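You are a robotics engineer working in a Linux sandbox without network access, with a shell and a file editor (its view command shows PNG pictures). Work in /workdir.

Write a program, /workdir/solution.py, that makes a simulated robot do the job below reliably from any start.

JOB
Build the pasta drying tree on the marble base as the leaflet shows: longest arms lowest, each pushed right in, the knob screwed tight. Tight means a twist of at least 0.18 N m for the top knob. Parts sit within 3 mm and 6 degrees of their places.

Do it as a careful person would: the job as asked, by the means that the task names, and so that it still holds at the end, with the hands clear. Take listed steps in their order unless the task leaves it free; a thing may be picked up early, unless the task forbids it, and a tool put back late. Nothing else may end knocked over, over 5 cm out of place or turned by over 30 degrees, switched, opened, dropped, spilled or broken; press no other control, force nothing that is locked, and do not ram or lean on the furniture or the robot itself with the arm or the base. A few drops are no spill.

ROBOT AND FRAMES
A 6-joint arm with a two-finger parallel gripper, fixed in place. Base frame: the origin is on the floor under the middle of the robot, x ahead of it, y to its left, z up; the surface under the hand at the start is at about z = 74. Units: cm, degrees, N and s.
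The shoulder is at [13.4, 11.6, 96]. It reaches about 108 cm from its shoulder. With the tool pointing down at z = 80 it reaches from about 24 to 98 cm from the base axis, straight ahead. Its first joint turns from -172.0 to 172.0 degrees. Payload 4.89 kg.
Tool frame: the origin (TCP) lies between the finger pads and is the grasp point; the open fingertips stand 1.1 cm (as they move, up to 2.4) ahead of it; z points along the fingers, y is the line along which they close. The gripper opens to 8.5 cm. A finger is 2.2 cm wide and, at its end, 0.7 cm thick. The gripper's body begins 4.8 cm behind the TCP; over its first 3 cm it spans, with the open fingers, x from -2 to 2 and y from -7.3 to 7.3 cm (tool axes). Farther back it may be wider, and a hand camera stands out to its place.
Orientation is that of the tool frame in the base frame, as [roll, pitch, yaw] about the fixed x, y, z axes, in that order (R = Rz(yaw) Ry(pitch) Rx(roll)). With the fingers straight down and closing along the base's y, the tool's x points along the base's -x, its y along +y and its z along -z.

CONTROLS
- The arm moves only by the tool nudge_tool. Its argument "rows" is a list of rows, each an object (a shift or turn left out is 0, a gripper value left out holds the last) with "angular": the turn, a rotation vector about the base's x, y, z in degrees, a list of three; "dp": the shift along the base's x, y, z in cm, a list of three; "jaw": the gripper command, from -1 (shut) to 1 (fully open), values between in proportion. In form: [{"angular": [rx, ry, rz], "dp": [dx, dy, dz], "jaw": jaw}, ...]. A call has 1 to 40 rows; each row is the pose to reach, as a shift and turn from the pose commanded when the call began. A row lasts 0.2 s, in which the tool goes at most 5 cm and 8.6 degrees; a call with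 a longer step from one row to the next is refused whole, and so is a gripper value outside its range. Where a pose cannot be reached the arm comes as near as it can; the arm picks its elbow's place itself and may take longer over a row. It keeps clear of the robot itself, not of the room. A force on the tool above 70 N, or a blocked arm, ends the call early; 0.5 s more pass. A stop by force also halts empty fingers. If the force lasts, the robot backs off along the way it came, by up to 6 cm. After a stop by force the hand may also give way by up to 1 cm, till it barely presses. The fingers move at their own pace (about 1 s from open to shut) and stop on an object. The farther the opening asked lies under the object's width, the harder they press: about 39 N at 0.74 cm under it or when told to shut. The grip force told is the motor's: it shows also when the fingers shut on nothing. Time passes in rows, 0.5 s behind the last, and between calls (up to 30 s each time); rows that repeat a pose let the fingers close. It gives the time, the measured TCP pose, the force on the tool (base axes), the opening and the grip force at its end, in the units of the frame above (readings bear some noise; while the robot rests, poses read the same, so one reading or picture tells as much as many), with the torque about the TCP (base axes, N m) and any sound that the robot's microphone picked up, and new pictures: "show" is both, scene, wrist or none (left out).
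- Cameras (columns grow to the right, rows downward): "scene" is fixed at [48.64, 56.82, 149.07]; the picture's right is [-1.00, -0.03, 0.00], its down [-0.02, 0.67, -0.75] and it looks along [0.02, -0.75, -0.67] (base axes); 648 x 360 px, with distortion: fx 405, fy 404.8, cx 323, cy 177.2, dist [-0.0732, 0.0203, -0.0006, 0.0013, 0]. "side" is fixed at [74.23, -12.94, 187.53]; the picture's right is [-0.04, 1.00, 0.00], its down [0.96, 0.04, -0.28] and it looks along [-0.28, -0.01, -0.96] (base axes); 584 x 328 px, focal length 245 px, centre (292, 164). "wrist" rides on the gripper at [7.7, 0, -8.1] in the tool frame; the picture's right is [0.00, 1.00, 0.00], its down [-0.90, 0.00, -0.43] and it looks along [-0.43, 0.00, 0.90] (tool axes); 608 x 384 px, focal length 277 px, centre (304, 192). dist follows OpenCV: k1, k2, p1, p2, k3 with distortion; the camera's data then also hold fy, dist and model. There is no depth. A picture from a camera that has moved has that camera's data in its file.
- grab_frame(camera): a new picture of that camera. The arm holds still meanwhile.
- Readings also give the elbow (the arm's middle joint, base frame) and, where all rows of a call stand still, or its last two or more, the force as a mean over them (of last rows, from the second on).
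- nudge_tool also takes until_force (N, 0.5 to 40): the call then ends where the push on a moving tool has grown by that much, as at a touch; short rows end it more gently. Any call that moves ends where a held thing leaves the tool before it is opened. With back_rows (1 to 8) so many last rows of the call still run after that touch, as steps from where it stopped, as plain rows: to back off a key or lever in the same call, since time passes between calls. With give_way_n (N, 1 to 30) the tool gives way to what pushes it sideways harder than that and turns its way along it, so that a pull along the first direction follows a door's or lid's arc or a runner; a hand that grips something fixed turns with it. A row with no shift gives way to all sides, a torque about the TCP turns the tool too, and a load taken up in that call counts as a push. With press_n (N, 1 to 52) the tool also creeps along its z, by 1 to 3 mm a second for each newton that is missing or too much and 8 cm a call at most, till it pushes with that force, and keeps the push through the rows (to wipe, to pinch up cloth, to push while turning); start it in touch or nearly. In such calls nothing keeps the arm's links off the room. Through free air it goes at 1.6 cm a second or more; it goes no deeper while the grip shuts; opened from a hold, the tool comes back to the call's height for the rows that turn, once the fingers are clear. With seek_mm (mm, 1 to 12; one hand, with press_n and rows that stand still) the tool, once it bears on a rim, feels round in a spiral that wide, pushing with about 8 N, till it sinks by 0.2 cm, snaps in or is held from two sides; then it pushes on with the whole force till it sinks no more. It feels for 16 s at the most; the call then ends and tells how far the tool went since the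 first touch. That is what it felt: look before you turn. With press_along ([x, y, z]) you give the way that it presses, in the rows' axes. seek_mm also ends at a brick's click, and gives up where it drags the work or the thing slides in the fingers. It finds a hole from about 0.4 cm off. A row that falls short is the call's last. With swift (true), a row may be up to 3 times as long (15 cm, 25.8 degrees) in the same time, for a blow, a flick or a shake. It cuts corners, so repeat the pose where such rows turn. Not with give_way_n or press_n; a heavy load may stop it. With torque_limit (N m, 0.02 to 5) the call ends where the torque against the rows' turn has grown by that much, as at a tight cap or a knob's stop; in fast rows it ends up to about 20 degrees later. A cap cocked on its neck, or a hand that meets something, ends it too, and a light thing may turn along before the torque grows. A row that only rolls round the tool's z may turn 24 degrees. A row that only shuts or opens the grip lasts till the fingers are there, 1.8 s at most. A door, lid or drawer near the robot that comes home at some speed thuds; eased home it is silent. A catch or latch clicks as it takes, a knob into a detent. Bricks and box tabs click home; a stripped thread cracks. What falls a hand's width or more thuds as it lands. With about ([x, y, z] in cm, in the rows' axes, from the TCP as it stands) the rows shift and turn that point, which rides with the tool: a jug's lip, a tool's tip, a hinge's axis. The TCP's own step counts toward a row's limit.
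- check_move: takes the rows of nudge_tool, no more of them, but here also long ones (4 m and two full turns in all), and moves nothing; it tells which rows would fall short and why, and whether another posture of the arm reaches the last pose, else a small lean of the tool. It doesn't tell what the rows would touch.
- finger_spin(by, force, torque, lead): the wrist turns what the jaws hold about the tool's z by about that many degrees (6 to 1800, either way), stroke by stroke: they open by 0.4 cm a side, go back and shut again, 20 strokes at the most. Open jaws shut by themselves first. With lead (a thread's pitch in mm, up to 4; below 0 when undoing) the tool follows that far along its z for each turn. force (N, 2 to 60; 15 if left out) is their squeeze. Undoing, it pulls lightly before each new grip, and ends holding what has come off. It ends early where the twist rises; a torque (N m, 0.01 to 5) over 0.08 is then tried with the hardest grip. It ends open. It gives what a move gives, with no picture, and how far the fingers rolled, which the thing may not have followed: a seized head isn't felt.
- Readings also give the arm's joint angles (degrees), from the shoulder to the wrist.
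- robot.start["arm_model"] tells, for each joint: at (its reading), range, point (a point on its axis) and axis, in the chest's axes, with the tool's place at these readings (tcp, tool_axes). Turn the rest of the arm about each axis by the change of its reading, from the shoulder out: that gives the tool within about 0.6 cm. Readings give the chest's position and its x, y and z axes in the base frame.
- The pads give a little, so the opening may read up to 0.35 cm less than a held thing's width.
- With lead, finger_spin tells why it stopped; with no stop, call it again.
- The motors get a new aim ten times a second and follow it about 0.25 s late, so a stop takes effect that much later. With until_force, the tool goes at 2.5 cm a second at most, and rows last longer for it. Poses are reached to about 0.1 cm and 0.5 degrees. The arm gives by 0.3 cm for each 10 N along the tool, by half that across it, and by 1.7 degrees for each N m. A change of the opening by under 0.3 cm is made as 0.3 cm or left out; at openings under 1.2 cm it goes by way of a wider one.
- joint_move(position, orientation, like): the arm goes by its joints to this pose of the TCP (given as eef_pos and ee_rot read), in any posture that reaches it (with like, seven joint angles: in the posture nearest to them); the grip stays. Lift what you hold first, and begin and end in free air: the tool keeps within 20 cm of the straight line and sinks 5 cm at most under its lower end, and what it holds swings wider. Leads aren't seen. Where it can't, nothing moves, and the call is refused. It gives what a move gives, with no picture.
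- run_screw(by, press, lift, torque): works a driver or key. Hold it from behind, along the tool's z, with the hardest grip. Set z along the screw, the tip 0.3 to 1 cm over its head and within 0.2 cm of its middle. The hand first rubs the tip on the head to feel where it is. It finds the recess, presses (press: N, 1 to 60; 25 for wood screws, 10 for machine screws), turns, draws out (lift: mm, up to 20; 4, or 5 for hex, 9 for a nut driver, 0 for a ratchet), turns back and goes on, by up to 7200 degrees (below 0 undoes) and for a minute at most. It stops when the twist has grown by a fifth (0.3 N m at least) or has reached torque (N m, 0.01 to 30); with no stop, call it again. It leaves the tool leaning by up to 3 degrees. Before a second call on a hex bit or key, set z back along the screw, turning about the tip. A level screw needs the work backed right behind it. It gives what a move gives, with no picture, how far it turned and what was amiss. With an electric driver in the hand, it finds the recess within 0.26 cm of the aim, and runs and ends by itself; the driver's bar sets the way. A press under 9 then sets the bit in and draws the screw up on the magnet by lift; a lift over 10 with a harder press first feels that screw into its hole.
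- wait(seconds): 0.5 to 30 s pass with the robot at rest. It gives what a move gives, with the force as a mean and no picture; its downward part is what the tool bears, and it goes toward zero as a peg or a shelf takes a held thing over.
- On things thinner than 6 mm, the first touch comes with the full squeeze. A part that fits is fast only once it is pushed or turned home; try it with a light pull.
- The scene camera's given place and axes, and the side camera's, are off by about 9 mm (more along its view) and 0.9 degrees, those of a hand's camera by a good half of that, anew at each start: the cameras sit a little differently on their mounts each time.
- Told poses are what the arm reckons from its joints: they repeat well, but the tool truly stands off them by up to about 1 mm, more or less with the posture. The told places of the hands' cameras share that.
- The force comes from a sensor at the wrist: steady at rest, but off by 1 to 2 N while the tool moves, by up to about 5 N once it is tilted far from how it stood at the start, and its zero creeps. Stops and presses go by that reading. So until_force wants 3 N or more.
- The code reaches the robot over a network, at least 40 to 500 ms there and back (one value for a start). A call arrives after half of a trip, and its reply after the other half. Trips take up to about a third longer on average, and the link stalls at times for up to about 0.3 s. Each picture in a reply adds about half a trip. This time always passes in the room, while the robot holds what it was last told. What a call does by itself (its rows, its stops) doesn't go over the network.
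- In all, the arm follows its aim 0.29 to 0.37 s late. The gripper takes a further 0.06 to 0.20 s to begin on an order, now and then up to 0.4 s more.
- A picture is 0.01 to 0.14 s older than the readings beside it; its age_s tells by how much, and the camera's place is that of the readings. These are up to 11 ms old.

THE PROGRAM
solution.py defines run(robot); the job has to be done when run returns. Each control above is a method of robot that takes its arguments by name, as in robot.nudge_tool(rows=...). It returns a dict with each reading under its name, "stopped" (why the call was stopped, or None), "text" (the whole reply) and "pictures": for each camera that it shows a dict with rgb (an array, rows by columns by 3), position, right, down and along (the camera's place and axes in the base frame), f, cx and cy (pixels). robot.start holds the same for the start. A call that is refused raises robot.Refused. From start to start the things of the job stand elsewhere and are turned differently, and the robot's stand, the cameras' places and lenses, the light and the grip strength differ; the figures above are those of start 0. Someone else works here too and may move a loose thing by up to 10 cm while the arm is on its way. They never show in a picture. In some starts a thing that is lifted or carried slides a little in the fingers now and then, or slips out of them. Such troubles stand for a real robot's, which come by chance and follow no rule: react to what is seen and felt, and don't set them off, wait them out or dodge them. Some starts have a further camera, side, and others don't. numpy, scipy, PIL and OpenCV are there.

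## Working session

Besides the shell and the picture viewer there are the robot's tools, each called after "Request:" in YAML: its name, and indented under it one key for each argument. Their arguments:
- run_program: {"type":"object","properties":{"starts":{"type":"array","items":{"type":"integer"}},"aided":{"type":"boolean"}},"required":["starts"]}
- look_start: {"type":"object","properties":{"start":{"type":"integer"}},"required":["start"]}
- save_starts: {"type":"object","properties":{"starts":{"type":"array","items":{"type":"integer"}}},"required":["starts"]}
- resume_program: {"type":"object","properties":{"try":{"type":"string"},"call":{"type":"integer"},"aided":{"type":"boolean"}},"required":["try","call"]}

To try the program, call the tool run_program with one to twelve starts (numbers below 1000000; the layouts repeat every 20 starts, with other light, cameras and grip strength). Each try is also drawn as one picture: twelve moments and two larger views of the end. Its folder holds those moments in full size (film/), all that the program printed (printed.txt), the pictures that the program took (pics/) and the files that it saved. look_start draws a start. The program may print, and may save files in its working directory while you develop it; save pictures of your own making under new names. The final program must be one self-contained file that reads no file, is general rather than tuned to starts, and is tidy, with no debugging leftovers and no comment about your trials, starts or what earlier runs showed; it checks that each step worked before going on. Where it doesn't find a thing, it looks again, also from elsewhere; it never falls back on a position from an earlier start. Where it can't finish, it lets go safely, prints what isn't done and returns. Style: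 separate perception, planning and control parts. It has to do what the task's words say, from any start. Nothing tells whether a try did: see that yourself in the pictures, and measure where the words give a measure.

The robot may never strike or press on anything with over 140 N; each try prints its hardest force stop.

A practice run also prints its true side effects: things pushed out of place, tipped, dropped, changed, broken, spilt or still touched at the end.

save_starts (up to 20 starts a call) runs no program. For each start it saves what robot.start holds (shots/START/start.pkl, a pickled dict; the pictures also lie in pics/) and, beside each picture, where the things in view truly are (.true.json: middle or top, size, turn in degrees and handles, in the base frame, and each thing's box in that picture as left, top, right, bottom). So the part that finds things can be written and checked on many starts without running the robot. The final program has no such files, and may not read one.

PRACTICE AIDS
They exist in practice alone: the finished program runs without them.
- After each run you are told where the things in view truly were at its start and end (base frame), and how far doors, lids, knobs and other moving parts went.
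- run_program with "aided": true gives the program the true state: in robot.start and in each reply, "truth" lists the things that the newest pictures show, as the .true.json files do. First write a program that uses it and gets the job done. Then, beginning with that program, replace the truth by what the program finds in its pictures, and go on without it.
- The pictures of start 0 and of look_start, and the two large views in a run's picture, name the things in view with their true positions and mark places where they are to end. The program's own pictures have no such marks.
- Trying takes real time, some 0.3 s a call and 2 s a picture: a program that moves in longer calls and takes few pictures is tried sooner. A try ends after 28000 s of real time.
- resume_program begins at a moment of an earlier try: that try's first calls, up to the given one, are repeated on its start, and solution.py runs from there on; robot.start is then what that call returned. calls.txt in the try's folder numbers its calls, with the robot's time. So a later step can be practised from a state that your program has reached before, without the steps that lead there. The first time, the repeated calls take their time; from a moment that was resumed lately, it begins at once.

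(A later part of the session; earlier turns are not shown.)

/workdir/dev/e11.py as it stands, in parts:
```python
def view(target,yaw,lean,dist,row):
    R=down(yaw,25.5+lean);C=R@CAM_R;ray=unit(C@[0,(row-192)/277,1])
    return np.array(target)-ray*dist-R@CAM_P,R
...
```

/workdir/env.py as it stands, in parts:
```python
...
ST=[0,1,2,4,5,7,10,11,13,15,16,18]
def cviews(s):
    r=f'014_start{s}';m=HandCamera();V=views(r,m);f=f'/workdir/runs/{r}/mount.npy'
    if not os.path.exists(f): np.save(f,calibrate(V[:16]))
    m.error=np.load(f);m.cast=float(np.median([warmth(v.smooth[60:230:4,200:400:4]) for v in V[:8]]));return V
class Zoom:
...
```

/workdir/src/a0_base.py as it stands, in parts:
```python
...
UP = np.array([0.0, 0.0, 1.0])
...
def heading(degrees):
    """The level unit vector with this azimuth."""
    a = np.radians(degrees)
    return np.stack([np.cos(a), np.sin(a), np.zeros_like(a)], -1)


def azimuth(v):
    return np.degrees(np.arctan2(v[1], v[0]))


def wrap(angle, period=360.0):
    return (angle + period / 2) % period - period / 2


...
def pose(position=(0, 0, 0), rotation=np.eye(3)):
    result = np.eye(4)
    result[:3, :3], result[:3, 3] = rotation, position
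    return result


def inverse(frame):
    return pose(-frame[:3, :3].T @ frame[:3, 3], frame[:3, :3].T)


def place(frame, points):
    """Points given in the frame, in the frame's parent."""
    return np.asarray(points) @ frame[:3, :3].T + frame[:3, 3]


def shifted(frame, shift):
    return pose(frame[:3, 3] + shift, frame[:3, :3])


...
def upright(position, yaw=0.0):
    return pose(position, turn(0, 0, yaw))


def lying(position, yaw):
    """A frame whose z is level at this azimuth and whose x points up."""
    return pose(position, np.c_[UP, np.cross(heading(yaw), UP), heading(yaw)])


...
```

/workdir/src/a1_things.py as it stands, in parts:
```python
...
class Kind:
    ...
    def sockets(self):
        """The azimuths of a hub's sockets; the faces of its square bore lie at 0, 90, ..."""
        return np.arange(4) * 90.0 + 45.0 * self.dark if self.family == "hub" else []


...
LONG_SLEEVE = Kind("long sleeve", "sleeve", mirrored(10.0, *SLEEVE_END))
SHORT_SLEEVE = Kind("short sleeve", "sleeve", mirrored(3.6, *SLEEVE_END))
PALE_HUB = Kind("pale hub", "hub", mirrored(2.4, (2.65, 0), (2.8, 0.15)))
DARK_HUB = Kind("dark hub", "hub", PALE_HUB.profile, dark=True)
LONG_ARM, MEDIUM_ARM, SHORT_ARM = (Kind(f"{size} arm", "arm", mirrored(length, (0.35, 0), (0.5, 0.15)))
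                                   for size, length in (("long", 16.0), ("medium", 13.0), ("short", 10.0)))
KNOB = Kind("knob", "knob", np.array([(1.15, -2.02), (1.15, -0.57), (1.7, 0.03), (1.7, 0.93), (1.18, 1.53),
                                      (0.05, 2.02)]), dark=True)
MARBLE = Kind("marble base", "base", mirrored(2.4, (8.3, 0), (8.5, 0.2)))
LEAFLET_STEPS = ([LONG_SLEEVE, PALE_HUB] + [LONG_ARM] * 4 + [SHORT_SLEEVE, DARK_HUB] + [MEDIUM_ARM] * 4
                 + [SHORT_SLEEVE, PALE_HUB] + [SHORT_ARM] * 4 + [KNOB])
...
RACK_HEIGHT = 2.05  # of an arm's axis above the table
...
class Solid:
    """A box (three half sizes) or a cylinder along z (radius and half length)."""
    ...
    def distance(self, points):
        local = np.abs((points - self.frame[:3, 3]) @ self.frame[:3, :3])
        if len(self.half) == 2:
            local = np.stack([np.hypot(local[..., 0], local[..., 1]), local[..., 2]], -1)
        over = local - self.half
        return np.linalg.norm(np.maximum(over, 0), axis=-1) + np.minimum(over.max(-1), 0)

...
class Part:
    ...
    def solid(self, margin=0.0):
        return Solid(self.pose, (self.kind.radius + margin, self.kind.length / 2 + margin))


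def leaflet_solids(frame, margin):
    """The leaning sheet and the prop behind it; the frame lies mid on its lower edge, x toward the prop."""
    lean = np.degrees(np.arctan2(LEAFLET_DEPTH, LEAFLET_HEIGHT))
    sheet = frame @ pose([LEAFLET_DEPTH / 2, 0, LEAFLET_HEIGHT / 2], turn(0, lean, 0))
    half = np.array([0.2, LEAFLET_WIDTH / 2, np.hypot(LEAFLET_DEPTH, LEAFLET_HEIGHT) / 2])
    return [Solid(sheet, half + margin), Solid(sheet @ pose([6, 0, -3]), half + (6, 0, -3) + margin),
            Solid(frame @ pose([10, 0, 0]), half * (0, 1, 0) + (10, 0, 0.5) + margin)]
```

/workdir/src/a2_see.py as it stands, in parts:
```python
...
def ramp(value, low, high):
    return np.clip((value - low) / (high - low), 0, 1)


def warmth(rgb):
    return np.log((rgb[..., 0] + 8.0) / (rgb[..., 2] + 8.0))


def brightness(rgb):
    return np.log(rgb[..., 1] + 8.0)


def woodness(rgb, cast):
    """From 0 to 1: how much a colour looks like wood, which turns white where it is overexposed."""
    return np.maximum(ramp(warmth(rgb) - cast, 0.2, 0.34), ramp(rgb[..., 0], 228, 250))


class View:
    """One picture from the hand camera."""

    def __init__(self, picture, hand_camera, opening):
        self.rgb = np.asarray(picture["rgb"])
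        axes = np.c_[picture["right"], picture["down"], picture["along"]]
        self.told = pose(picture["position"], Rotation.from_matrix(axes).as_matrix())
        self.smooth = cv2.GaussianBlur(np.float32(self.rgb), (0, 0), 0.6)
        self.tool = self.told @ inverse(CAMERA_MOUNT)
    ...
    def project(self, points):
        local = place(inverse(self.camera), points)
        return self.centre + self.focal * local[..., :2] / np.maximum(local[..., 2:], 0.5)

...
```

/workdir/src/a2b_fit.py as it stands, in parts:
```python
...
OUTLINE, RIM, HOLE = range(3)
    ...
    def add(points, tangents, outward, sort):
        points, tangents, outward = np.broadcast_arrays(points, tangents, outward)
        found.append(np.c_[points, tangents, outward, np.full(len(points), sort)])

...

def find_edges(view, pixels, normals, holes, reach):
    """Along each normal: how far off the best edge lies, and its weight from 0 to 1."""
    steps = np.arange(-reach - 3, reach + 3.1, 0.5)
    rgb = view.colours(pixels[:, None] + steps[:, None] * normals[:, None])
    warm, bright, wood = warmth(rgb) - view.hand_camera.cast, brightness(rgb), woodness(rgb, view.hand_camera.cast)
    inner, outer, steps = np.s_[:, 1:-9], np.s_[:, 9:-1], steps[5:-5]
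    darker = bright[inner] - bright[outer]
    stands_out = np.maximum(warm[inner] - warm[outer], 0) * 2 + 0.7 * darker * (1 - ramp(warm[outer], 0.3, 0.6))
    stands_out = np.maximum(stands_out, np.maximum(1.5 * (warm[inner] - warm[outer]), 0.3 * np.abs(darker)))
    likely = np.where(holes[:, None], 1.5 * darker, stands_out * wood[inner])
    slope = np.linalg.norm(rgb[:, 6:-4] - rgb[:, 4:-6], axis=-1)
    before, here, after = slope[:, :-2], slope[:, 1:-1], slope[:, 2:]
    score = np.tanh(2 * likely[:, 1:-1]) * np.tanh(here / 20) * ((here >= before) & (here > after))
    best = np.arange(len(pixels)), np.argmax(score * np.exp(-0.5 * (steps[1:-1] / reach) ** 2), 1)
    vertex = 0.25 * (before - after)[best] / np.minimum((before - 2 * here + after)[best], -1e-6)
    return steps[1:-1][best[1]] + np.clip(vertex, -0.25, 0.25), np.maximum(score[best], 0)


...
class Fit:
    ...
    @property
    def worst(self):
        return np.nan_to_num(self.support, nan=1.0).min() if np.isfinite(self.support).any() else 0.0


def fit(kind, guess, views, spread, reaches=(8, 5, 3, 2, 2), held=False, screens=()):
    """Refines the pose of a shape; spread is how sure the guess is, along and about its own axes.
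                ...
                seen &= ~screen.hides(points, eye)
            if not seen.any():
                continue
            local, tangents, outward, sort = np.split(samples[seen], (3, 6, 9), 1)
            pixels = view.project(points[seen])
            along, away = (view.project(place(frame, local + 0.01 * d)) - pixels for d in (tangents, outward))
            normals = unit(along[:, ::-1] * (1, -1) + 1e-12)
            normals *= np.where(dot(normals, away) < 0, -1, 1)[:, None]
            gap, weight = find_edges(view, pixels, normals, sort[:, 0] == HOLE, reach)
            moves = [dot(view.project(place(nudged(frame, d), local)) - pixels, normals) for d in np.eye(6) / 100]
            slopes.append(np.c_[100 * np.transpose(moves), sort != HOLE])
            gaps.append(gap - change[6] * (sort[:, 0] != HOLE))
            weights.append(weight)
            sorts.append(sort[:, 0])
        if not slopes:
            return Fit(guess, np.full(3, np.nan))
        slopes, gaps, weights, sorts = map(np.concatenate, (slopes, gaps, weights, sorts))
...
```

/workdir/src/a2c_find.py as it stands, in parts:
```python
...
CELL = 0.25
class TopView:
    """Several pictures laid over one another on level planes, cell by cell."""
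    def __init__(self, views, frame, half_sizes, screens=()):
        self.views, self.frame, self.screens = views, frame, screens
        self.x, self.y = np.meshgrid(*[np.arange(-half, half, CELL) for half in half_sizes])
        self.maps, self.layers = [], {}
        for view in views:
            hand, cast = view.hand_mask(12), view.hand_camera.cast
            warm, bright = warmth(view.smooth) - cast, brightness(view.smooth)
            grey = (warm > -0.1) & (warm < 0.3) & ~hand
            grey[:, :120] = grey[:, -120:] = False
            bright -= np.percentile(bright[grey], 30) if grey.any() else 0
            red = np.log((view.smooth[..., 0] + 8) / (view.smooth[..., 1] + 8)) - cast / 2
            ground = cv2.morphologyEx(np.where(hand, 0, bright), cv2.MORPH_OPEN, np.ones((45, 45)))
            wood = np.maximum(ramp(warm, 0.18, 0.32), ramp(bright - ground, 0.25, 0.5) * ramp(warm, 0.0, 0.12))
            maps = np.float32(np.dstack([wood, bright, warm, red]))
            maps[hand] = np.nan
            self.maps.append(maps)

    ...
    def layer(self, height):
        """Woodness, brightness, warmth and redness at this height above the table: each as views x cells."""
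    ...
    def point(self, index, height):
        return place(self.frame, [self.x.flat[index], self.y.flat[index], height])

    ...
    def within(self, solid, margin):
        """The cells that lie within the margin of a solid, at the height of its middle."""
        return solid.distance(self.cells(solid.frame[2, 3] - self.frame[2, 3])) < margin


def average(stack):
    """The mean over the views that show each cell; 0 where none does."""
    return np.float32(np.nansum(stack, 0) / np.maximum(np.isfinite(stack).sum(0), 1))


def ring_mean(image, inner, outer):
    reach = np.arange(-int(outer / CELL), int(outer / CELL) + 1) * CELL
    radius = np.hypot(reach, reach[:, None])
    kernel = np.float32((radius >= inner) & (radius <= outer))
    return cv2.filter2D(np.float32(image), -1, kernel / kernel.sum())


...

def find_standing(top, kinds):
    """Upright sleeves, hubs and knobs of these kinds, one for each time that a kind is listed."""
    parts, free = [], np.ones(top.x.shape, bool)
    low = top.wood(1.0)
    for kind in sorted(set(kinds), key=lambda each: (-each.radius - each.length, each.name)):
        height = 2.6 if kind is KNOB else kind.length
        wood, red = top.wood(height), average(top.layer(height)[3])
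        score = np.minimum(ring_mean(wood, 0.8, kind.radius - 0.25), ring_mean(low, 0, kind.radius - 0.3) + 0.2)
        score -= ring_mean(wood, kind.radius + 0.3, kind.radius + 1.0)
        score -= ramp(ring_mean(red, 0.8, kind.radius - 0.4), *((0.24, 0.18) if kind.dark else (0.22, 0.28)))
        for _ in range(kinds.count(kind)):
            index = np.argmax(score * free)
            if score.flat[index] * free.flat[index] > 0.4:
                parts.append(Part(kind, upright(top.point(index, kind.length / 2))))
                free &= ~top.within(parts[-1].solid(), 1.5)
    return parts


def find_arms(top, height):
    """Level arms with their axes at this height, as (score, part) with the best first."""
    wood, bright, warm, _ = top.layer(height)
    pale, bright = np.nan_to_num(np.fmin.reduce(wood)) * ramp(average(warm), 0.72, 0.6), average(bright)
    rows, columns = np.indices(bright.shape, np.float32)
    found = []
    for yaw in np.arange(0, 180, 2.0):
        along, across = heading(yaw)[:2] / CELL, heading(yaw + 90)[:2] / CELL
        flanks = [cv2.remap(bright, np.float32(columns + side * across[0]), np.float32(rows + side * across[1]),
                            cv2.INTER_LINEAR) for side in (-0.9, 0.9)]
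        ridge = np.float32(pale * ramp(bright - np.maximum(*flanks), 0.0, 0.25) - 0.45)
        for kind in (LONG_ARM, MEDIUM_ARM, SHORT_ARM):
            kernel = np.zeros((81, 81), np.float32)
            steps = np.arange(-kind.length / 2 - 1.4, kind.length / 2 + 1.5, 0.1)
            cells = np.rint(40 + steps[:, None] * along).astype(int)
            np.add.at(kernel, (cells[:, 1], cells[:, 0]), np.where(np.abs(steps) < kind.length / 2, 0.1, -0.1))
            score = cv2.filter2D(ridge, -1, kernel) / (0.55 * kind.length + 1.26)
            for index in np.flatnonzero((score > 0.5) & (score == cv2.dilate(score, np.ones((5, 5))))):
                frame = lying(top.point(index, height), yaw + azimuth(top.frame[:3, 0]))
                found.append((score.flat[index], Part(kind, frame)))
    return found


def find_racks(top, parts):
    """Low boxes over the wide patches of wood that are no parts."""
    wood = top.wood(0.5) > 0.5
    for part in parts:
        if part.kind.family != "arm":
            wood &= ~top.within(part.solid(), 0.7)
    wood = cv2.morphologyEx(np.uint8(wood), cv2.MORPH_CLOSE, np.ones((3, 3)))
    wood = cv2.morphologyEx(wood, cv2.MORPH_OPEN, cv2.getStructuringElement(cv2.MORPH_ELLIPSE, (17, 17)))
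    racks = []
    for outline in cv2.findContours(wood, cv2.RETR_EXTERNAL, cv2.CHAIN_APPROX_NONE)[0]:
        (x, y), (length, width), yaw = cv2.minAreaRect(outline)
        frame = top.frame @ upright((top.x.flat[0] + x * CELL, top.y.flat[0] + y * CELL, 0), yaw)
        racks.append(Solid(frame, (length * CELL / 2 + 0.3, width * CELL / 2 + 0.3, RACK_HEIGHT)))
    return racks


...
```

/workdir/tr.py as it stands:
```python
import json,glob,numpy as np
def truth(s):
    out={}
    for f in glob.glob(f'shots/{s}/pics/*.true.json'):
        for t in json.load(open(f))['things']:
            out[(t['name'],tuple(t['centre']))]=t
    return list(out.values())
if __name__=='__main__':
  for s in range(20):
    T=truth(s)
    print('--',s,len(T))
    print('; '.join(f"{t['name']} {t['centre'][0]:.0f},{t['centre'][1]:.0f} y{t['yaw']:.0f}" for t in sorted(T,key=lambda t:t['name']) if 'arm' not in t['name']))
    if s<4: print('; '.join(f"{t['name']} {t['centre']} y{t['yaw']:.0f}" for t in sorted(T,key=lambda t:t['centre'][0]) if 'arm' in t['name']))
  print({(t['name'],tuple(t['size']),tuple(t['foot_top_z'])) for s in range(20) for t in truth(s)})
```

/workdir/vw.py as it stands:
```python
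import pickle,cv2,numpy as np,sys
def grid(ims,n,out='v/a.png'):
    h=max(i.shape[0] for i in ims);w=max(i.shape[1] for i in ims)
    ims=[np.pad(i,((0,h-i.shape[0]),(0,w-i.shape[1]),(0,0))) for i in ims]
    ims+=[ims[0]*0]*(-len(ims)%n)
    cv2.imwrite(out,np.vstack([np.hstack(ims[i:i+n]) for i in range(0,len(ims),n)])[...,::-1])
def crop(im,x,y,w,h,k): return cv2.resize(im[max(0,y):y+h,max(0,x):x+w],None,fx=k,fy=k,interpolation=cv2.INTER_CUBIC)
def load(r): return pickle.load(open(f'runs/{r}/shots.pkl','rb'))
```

```bash
cd /workdir && python - <<'E'
s=open('src/a2b_fit.py').read()
s=s.replace("def find_edges(view, pixels, normals, holes, reach):\n    \"\"\"Along each normal: how far off the best edge lies, and its weight from 0 to 1.\"\"\"",
"def find_edges(view, pixels, normals, darkening, reach):\n    \"\"\"Along each normal: how far off the best edge lies, and its weight from 0 to 1.\n\n    An edge leads from bright to dark where darkening is set, and elsewhere from wood to something else.\"\"\"")
s=s.replace("np.where(holes[:, None]","np.where(darkening[:, None]")
s=s.replace("find_edges(view, pixels, normals, sort[:, 0] == HOLE, reach)","find_edges(view, pixels, normals, (sort[:, 0] == HOLE) | (kind is MARBLE), reach)")
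s=s.replace("    warm, bright, wood = warmth(rgb) - view.hand_camera.cast, brightness(rgb), woodness(rgb, view.hand_camera.cast)\n",
"    warm, bright = warmth(rgb) - view.hand_camera.cast, brightness(rgb)\n    wood = np.maximum(ramp(warm, 0.12, 0.3), ramp(rgb[..., 0], 195, 240))\n")
open('src/a2b_fit.py','w').write(s)
s=open('src/a2_see.py').read()
s=s[:s.index('def woodness')]+s[s.index('class View'):]
open('src/a2_see.py','w').write(s)

s=open('src/a2c_find.py').read()
i=s.index('def find_standing');j=s.index('def find_arms')
s=s[:i]+'''def peaks(score, least, count):
    """The flat indices of the highest local maxima."""
    found = np.flatnonzero((score > least) & (score == cv2.dilate(score, np.ones((9, 9)))))
    return found[np.argsort(-score.flat[found])][:count]


def standing_candidates(top, kind, allowed):
    """Places where an upright sleeve, hub or knob may be, as (score, part)."""
    height = 2.6 if kind is KNOB else kind.length
    wood, red = top.wood(height), average(top.layer(height)[3])
    score = np.minimum(ring_mean(wood, 0.8, kind.radius - 0.25), ring_mean(top.wood(1.0), 0, kind.radius - 0.3) + 0.2)
    score -= ring_mean(wood, kind.radius + 0.3, kind.radius + 1.0)
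    score -= ramp(ring_mean(red, 0.8, kind.radius - 0.4), *((0.24, 0.14) if kind.dark else (0.22, 0.32)))
    return [(score.flat[index], Part(kind, upright(top.point(index, kind.length / 2))))
            for index in peaks(np.float32(score * allowed), 0.25, 6)]


'''+s[j:]
i=s.index('def find_arms');j=s.index('def find_racks')
s=s[:i]+'''def arm_candidates(top, height, allowed):
    """Places where a level arm may have its axis at this height, as (score, part)."""
    _, bright, warm, _ = map(average, top.layer(height))
    pale = top.wood(height) * ramp(warm, 0.8, 0.65)
    rows, columns = np.indices(bright.shape, np.float32)
    kinds = (LONG_ARM, MEDIUM_ARM, SHORT_ARM)
    best, yaws = np.zeros((2, len(kinds), *bright.shape), np.float32)
    for yaw in np.arange(0, 180, 2.0):
        along, across = heading(yaw)[:2] / CELL, heading(yaw + 90)[:2] / CELL
        flanks = [cv2.remap(bright, np.float32(columns + side * across[0]), np.float32(rows + side * across[1]),
                            cv2.INTER_LINEAR) for side in (-0.9, 0.9)]
        ridge = np.float32(pale * ramp(bright - np.maximum(*flanks), 0.0, 0.25) - 0.45)
        for i, kind in enumerate(kinds):
            kernel = np.zeros((81, 81), np.float32)
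            steps = np.arange(-kind.length / 2 - 1.4, kind.length / 2 + 1.5, 0.1)
            cells = np.rint(40 + steps[:, None] * along).astype(int)
            np.add.at(kernel, (cells[:, 1], cells[:, 0]), np.where(np.abs(steps) < kind.length / 2, 0.1, -0.1))
            score = cv2.filter2D(ridge, -1, kernel) / (0.55 * kind.length + 1.26)
            yaws[i][score > best[i]] = yaw + azimuth(top.frame[:3, 0])
            best[i] = np.maximum(best[i], score)
    return [(best[i].flat[index], Part(kind, lying(top.point(index, height), yaws[i].flat[index])))
            for i, kind in enumerate(kinds) for index in peaks(best[i] * allowed, 0.35, 20)]


'''+s[j:]
open('src/a2c_find.py','w').write(s)
E
cat > t.py <<'E'
from env import *
S=pickle.load(open('v/scene.pkl','rb'))
for s in ST:
    t0=time.time()
    V=cviews(s);m,l,t=S[s];table=Solid(*t)
    f=fit(MARBLE,m,V[:8],(1,1,.05,.1,.1,.1));m=f.pose
    T=truth(s);tb=[x for x in T if 'base' in x['name']][0]
    print('--',s,(f.pose[:3,3]-tb['centre'])[:2],f.support)
    screens=leaflet_solids(l,0.3)+[Part(MARBLE,m).solid(.3)]
    top=TopView(V[:8],shifted(table.frame,2*UP),(30,62),screens)
    allowed=top.within(table,-1.5)
    C=[c for k in (LONG_SLEEVE,SHORT_SLEEVE,PALE_HUB,DARK_HUB,KNOB) for c in standing_candidates(top,k,allowed)]+arm_candidates(top,RACK_HEIGHT,allowed)
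    R=[]
    for sc,p in C:
        arm=p.kind.family=='arm'
        f=fit(p.kind,p.pose,V[:8],(.05,.3,.5,3,.1,.1) if arm else (.5,.5,.05,.1,.1,.1),(4,3,2),screens=screens)
        d=min([np.linalg.norm(f.pose[:3,3]-x['centre']) for x in T if x['name']==p.kind.name]+[99])
        R.append((p.kind.name,d<.7,sc,f.support))
    for k in sorted({r[0] for r in R}):
        print('  ',k[:9],' '.join(f"{'*' if ok else ''}{sc*100:.0f}/{su[0]*100:.0f}/{su[1]*100:.0f}" for n,ok,sc,su in R if n==k and (ok or sc>.55 or np.nanmean(su[:2])>.55)))
    if s==4: break
print(time.time()-t0)
E
time python t.py 2>&1 | grep -v Warn
```

```text
-- 0 [-0.015 -0.007] [1.   0.98  nan]
   dark hub *95/93/100
   knob 90/100/94
   long arm *98/100/100 *97/98/100 *94/97/100 73/84/7 73/79/44 73/86/0 73/87/63 70/78/44 53/78/48 52/79/56 *48/94/100 45/67/44 37/56/61
   long slee *90/88/97 89/61/46 62/38/63
   medium ar *98/100/98 *98/99/96 *94/98/100 86/99/56 86/99/70 85/98/62 84/98/71 84/97/68 77/96/45 *74/95/100 70/84/24 69/82/0 65/76/51 63/94/65 41/65/57 41/64/70 38/55/65
   pale hub *92/100/99 *71/100/91 65/93/100
   short arm 97/98/90 96/99/96 95/94/100 90/98/62 88/100/67 88/98/62 86/99/63 86/98/76 86/98/63 86/97/62 85/100/48 84/99/61 83/99/29 79/94/64 78/95/67 76/99/52 75/95/17 74/94/60 68/96/66 43/54/59
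   short sle *96/nan/92 *95/nan/99 78/nan/68 47/50/64 44/50/64
-- 1 [0.092 0.08 ] [1.    0.982   nan]
   dark hub *96/88/96
   knob 94/100/94
   long arm *95/100/100 *93/99/100 *91/99/100 *87/98/100 72/85/58 71/86/55 69/82/45 69/82/55 68/82/0 68/83/53 43/67/50 37/63/72 37/62/49
   long slee *89/88/92
   medium ar *94/99/100 *93/99/100 *92/99/100 91/100/63 *90/97/100 82/98/64 80/100/72 80/98/60 79/99/59 78/99/54 77/99/66 72/98/53 67/81/50 67/81/50 67/83/0 67/81/50 67/81/50 60/76/50 55/78/51 55/80/61
   pale hub *96/100/97 *96/100/99
   short arm 95/100/100 93/100/57 91/98/59 89/99/59 87/100/60 87/94/100 86/97/65 86/97/65 85/100/61 84/96/75 83/97/100 78/97/60 77/100/21 77/98/59 77/99/62 76/99/53 75/99/62 74/100/57 74/99/56 70/98/29
   short sle *97/nan/94 *89/100/95 61/100/66
-- 2 [0.053 0.189] [1.    0.983   nan]
   dark hub *96/100/96
   knob 96/90/95
   long arm *97/99/90 *97/100/100 74/80/40 74/81/52 73/84/69 73/83/48 *58/93/11 *54/98/100 51/81/52 46/70/50 42/77/44 41/80/58
   long slee *87/98/97
   medium ar *97/99/100 *97/99/100 92/99/67 89/100/58 83/100/50 82/100/73 *75/95/100 70/83/59 70/79/40 70/83/49 69/94/51 68/96/60 *64/95/100 55/79/48 38/62/79 35/66/62
   pale hub *65/92/99 43/89/89
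   short arm 96/100/90 95/97/100 94/100/61 94/100/52 92/99/58 91/49/92 89/100/62 89/99/67 84/99/31 80/96/56 79/96/98 78/99/56 78/99/51 71/90/12 68/98/55 67/94/53 54/95/54 50/96/23 *48/85/100 46/94/69
   short sle *96/72/97 *95/81/95 84/87/66
-- 4 [0.046 0.059] [1.    0.959   nan]
   dark hub *99/100/98
   knob 95/100/94
   long arm *98/100/98 *98/100/100 *97/100/100 *95/97/93 75/80/38 75/87/51 75/83/0 75/85/54 74/81/43 73/85/58 73/81/41 73/81/50 72/82/41 71/81/52
   long slee *95/90/98 70/17/32
   medium ar *98/100/95 *98/98/95 *97/99/98 *95/97/95 86/100/68 86/100/61 86/100/61 86/99/67 85/100/71 84/100/60 82/94/10 82/97/57 70/80/40 70/80/43 70/81/0 69/80/0 59/77/0
   pale hub *99/100/96 *88/94/95 53/100/98 51/100/98
   short arm 96/99/88 96/97/92 96/100/60 95/99/93 94/100/62 92/100/64 92/100/67 91/99/61 90/100/60 89/95/63 89/97/54 88/98/63 88/100/58 *86/90/93 86/97/55 84/100/62 84/98/62 84/100/50 83/95/61 81/98/24
   short sle *96/70/97 *84/100/99 80/77/74
6.911172151565552
real	0m31.791s
user	0m31.304s
sys	0m1.075s
```

```bash
cd /workdir && python - <<'E'
s=open('src/a2c_find.py').read()
i=s.index('def find_racks')
s=s[:i]+'''def find_racks(top, parts, allowed):
    """Low boxes over the wide patches of wood that are no parts."""
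    wood = (top.wood(0.5) > 0.5) & allowed
    for part in parts:
        if part.kind.family != "arm":
            wood &= ~top.within(part.solid(), 0.7)
    wood = cv2.morphologyEx(np.uint8(wood), cv2.MORPH_CLOSE, np.ones((3, 3)))
    wood = cv2.morphologyEx(wood, cv2.MORPH_OPEN, cv2.getStructuringElement(cv2.MORPH_ELLIPSE, (17, 17)))
    racks = []
    for outline in cv2.findContours(wood, cv2.RETR_EXTERNAL, cv2.CHAIN_APPROX_NONE)[0]:
        (x, y), (length, width), yaw = cv2.minAreaRect(outline)
        frame = top.frame @ upright((top.x.flat[0] + x * CELL, top.y.flat[0] + y * CELL, 0), yaw)
        racks.append(Solid(frame, (length * CELL / 2 + 0.3, width * CELL / 2 + 0.3, RACK_HEIGHT)))
    return racks


def resting_spread(part):
    """How freely a resting part may differ from a rough guess, along and about its own axes."""
    return (0.5, 0.5, 0.05, 0.1, 0.1, 0.1) if part.pose[2, 2] > 0.9 else (0.05, 0.4, 0.5, 3, 0.1, 0.1)


def overlap(one, other):
    line = place(one.pose, np.linspace(-0.5, 0.5, 20)[:, None] * one.kind.length * UP)
    return np.mean(other.solid().distance(line) < 0.3) > 0.2


def find_parts(top, kinds, allowed):
    """The loose parts of these kinds, as many of each at most as are listed."""
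    candidates = arm_candidates(top, RACK_HEIGHT, allowed)
    for kind in set(kinds) - {LONG_ARM, MEDIUM_ARM, SHORT_ARM}:
        candidates += standing_candidates(top, kind, allowed)
    ranked = []
    for score, part in candidates:
        found = fit(part.kind, part.pose, top.views, resting_spread(part), (4, 3, 2), screens=top.screens)
        if found.worst > 0.6 and found.worst + score / 2 > 1.0:
            ranked.append((found.worst + score / 2, Part(part.kind, found.pose)))
    parts = []
    for _, part in sorted(ranked, key=lambda each: -each[0]):
        if (not any(overlap(part, other) or overlap(other, part) for other in parts)
                and sum(other.kind is part.kind for other in parts) < kinds.count(part.kind)):
            parts.append(part)
    return parts
'''
open('src/a2c_find.py','w').write(s)
E
cat > t.py <<'E'
from env import *
S=pickle.load(open('v/scene.pkl','rb'))
ims=[];out={}
for s in ST:
    t0=time.time()
    V=cviews(s);m,l,t=S[s];table=Solid(*t)
    f=fit(MARBLE,m,V[:8],(1,1,.05,.1,.1,.1));m=f.pose
    T=truth(s);tb=[x for x in T if 'base' in x['name']][0]
    screens=leaflet_solids(l,0.3)+[Part(MARBLE,m).solid(.3)]
    top=TopView(V[:8],shifted(table.frame,2*UP),(32,62),screens)
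    allowed=top.within(Solid(table.frame,np.add(table.half,(0,0,9))),-1.5)
    P=find_parts(top,LEAFLET_STEPS,allowed);R=find_racks(top,P,allowed)
    miss=[x['name'] for x in T if 'base' not in x['name'] and not any(p.kind.name==x['name'] and np.linalg.norm(p.centre-x['centre'])<.6 for p in P)]
    print('--',s,(f.pose[:3,3]-tb['centre'])[:2],f.support,len(P),miss,[np.round(r.half[:2],1).tolist() for r in R],round(time.time()-t0,1))
    im=np.uint8(np.dstack([top.wood(2.05)]*3)*255).copy()
    px=lambda q:np.int32((place(inverse(top.frame),q)[...,:2]+(32,62))/CELL)
    for p in P:
        if p.kind.family=='arm': cv2.polylines(im,[px(place(p.pose,np.array([UP,-UP])*p.kind.length/2))],0,(255,0,0),1)
        else: cv2.circle(im,tuple(map(int,px(p.centre))),int(p.kind.radius/CELL),(0,255,0) if not p.kind.dark else (0,100,255),1)
    for r in R: cv2.polylines(im,[px(place(r.frame,np.array([(1,1,0),(1,-1,0),(-1,-1,0),(-1,1,0)])*r.half))],1,(255,255,0),1)
    ims.append(im)
grid(ims,6)
E
time python t.py 2>&1 | grep -v Warn
```

```text
-- 0 [-0.015 -0.007] [1.   0.98  nan] 17 ['pale hub', 'short arm'] [[3.6, 3.0], [10.8, 5.0], [5.1, 10.9]] 9.6
-- 1 [0.092 0.08 ] [1.    0.982   nan] 17 ['dark hub', 'short arm'] [[4.9, 10.8], [2.9, 2.9], [5.1, 10.8]] 8.8
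-- 2 [0.053 0.189] [1.    0.983   nan] 15 ['pale hub', 'long arm', 'dark hub', 'pale hub'] [[3.3, 3.3], [10.8, 4.6], [3.2, 3.0], [10.9, 5.0]] 9.1
-- 4 [0.046 0.059] [1.    0.959   nan] 19 [] [[10.9, 4.9], [5.1, 10.9]] 9.0
-- 5 [ 0.009 -0.033] [1.    0.958   nan] 19 [] [[10.8, 5.0], [4.9, 10.9]] 9.3
-- 7 [-0.008  0.003] [1.    0.941   nan] 18 ['pale hub'] [[5.2, 10.9], [3.3, 3.4], [5.0, 10.8]] 8.8
-- 10 [-0.059 -0.005] [1.    0.989   nan] 17 ['pale hub', 'short sleeve'] [[5.0, 10.8], [3.2, 3.0], [5.1, 10.9]] 9.1
-- 11 [-0.054 -0.062] [0.971 0.946   nan] 18 ['pale hub'] [[4.9, 10.8], [10.9, 5.1]] 8.9
-- 13 [-0.2  -0.02] [1.    0.984   nan] 19 [] [[5.0, 10.8], [10.9, 5.1]] 8.7
-- 15 [-0.083  0.013] [1.    0.977   nan] 17 ['pale hub', 'short arm'] [[10.9, 4.9], [11.2, 5.4]] 8.5
-- 16 [-0.038  0.019] [1.    0.967   nan] 19 [] [[5.1, 10.8], [4.9, 10.8]] 8.1
-- 18 [-0.035 -0.073] [1.    0.966   nan] 18 ['dark hub'] [[10.7, 4.8], [2.9, 2.9], [5.2, 10.9]] 8.4
real	1m46.840s
user	1m46.265s
sys	0m1.844s
```

View /workdir/v/a.png

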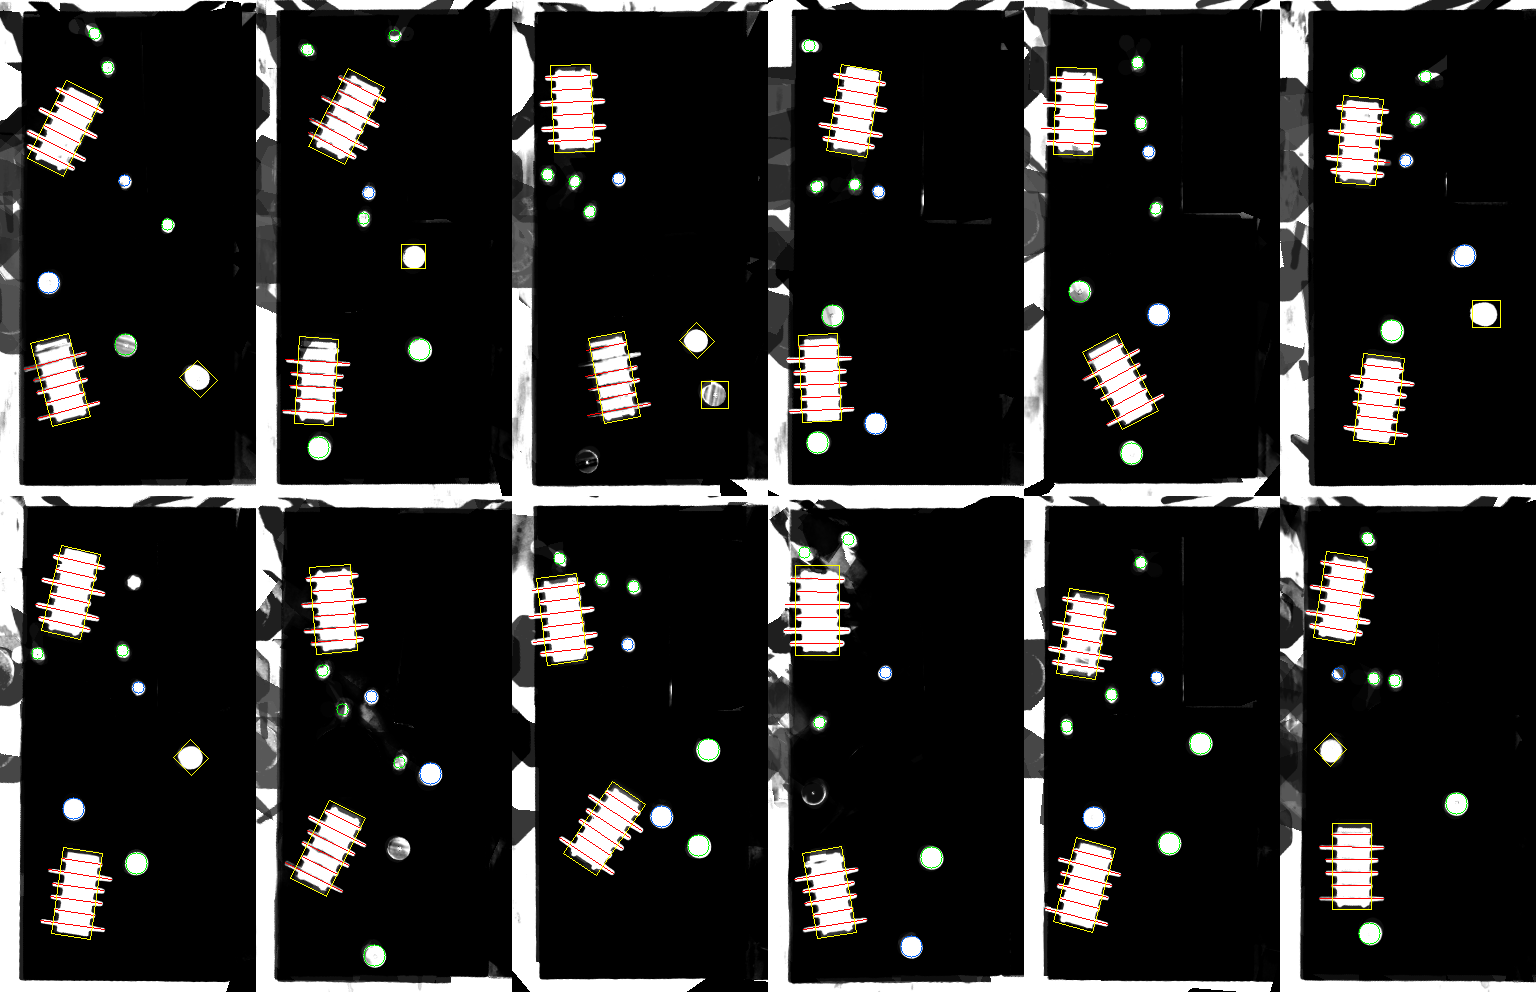

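```bash
cd /workdir && python - <<'E'
s=open('src/a2c_find.py').read()
s=s.replace("""            wood = np.maximum(ramp(warm, 0.18, 0.32), ramp(bright - ground, 0.25, 0.5) * ramp(warm, 0.0, 0.12))
""","""            gleam = np.maximum(ramp(warm, 0.0, 0.12), ramp(view.smooth[..., 0], 215, 240))
            wood = np.maximum(ramp(warm, 0.18, 0.32), ramp(bright - ground, 0.15, 0.4) * gleam)
""")
s=s.replace('''def resting_spread(part):
    """How freely a resting part may differ from a rough guess, along and about its own axes."""
    return (0.5, 0.5, 0.05, 0.1, 0.1, 0.1) if part.pose[2, 2] > 0.9 else (0.05, 0.4, 0.5, 3, 0.1, 0.1)
''','''def fit_resting(part, views, screens, reaches):
    """Fits a part that stands or lies level; a hub's yaw need not be known."""
    spread = (0.5, 0.5, 0.05, 0.1, 0.1, 10) if part.pose[2, 2] > 0.9 else (0.05, 0.4, 0.5, 3, 0.1, 0.1)
    found = fit(part.kind, part.pose, views, spread, reaches, screens=screens)
    if part.kind.family == "hub" and found.outer > 0.5 and not found.support[HOLE] > 0.8:
        turned = [fit(part.kind, found.pose @ upright((0, 0, 0), yaw), views, spread, (4, 3, 2, 2), screens=screens)
                  for yaw in range(0, 90, 15)]
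        found = max(turned, key=lambda each: np.nansum(each.support))
    return found
''')
s=s.replace('''        found = fit(part.kind, part.pose, top.views, resting_spread(part), (4, 3, 2), screens=top.screens)
        if found.worst > 0.6 and found.worst + score / 2 > 1.0:
            ranked.append((found.worst + score / 2, Part(part.kind, found.pose)))''','''        found = fit_resting(part, top.views, top.screens, (4, 3, 2))
        if found.outer > 0.5 and found.outer + score / 2 > 1.0:
            ranked.append((found.outer + score / 2, Part(part.kind, found.pose)))''')
open('src/a2c_find.py','w').write(s)
s=open('src/a2b_fit.py').read()
s=s.replace('''    def worst(self):
        return np.nan_to_num(self.support, nan=1.0).min() if np.isfinite(self.support).any() else 0.0
''','''    def outer(self):
        """The lesser support of outline and rims."""
        return np.nan_to_num(np.fmin(self.support[OUTLINE], self.support[RIM]))
''')
open('src/a2b_fit.py','w').write(s)
s=open('t.py').read()
s=s.replace("[np.round(r.half[:2],1).tolist() for r in R]","len(R),[round(float(wrap(azimuth(p.pose[:3,0])+p.kind.sockets[0]-x['yaw'],90)),1) for p in P for x in T if p.kind.family=='hub' and np.linalg.norm(p.centre-x['centre'])<.6]")
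open('t.py','w').write(s)
E
time python t.py 2>&1 | grep -v Warn
```

```text
-- 0 [-0.015 -0.007] [1.   0.98  nan] 19 [] 2 [-0.4, -0.2, 14.1] 10.1
-- 1 [0.092 0.08 ] [1.    0.982   nan] 19 [] 2 [0.5, -0.2, -0.5] 9.5
-- 2 [0.053 0.189] [1.    0.983   nan] 19 [] 2 [-5.8, -0.0, -0.4] 10.3
-- 4 [0.046 0.059] [1.    0.959   nan] 19 [] 2 [32.8, 38.9, -24.2] 8.5
-- 5 [ 0.009 -0.033] [1.    0.958   nan] 19 [] 2 [-30.8, -15.2, -16.1] 8.9
-- 7 [-0.008  0.003] [1.    0.941   nan] 19 [] 2 [-0.7, 0.1, -1.5] 8.6
-- 10 [-0.059 -0.005] [1.    0.989   nan] 18 ['short sleeve'] 2 [0.6, 3.5, -1.9] 9.3
-- 11 [-0.054 -0.062] [0.971 0.946   nan] 19 [] 2 [0.0, -0.9, -2.0] 9.2
-- 13 [-0.2  -0.02] [1.    0.984   nan] 19 [] 2 [-2.3, -1.1, -1.5] 9.3
-- 15 [-0.083  0.013] [1.    0.977   nan] 18 ['long sleeve'] 2 [2.1, -1.0, 2.4] 9.8
-- 16 [-0.038  0.019] [1.    0.967   nan] 19 [] 2 [-1.2, 17.1, 0.4] 9.5
-- 18 [-0.035 -0.073] [1.    0.966   nan] 19 [] 2 [1.0, -4.2, 1.5] 9.6
real	1m53.037s
user	1m53.105s
sys	0m1.788s
```

```bash
cd /workdir && cat > t.py <<'E'
from env import *
S=pickle.load(open('v/scene.pkl','rb'))
ims=[]
for s in (0,5,15):
    V=cviews(s);m=fit(MARBLE,S[s][0],V[:8],(1,1,.05,.1,.1,.1)).pose
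    for v in [V[i] for i in (8,10,12,14,15)]:
        z=Zoom(v,v.project(place(m,UP*24)),120,130,3);ims.append(z.im)
grid(ims,5)
E
python t.py
```

```text
(no output)
```

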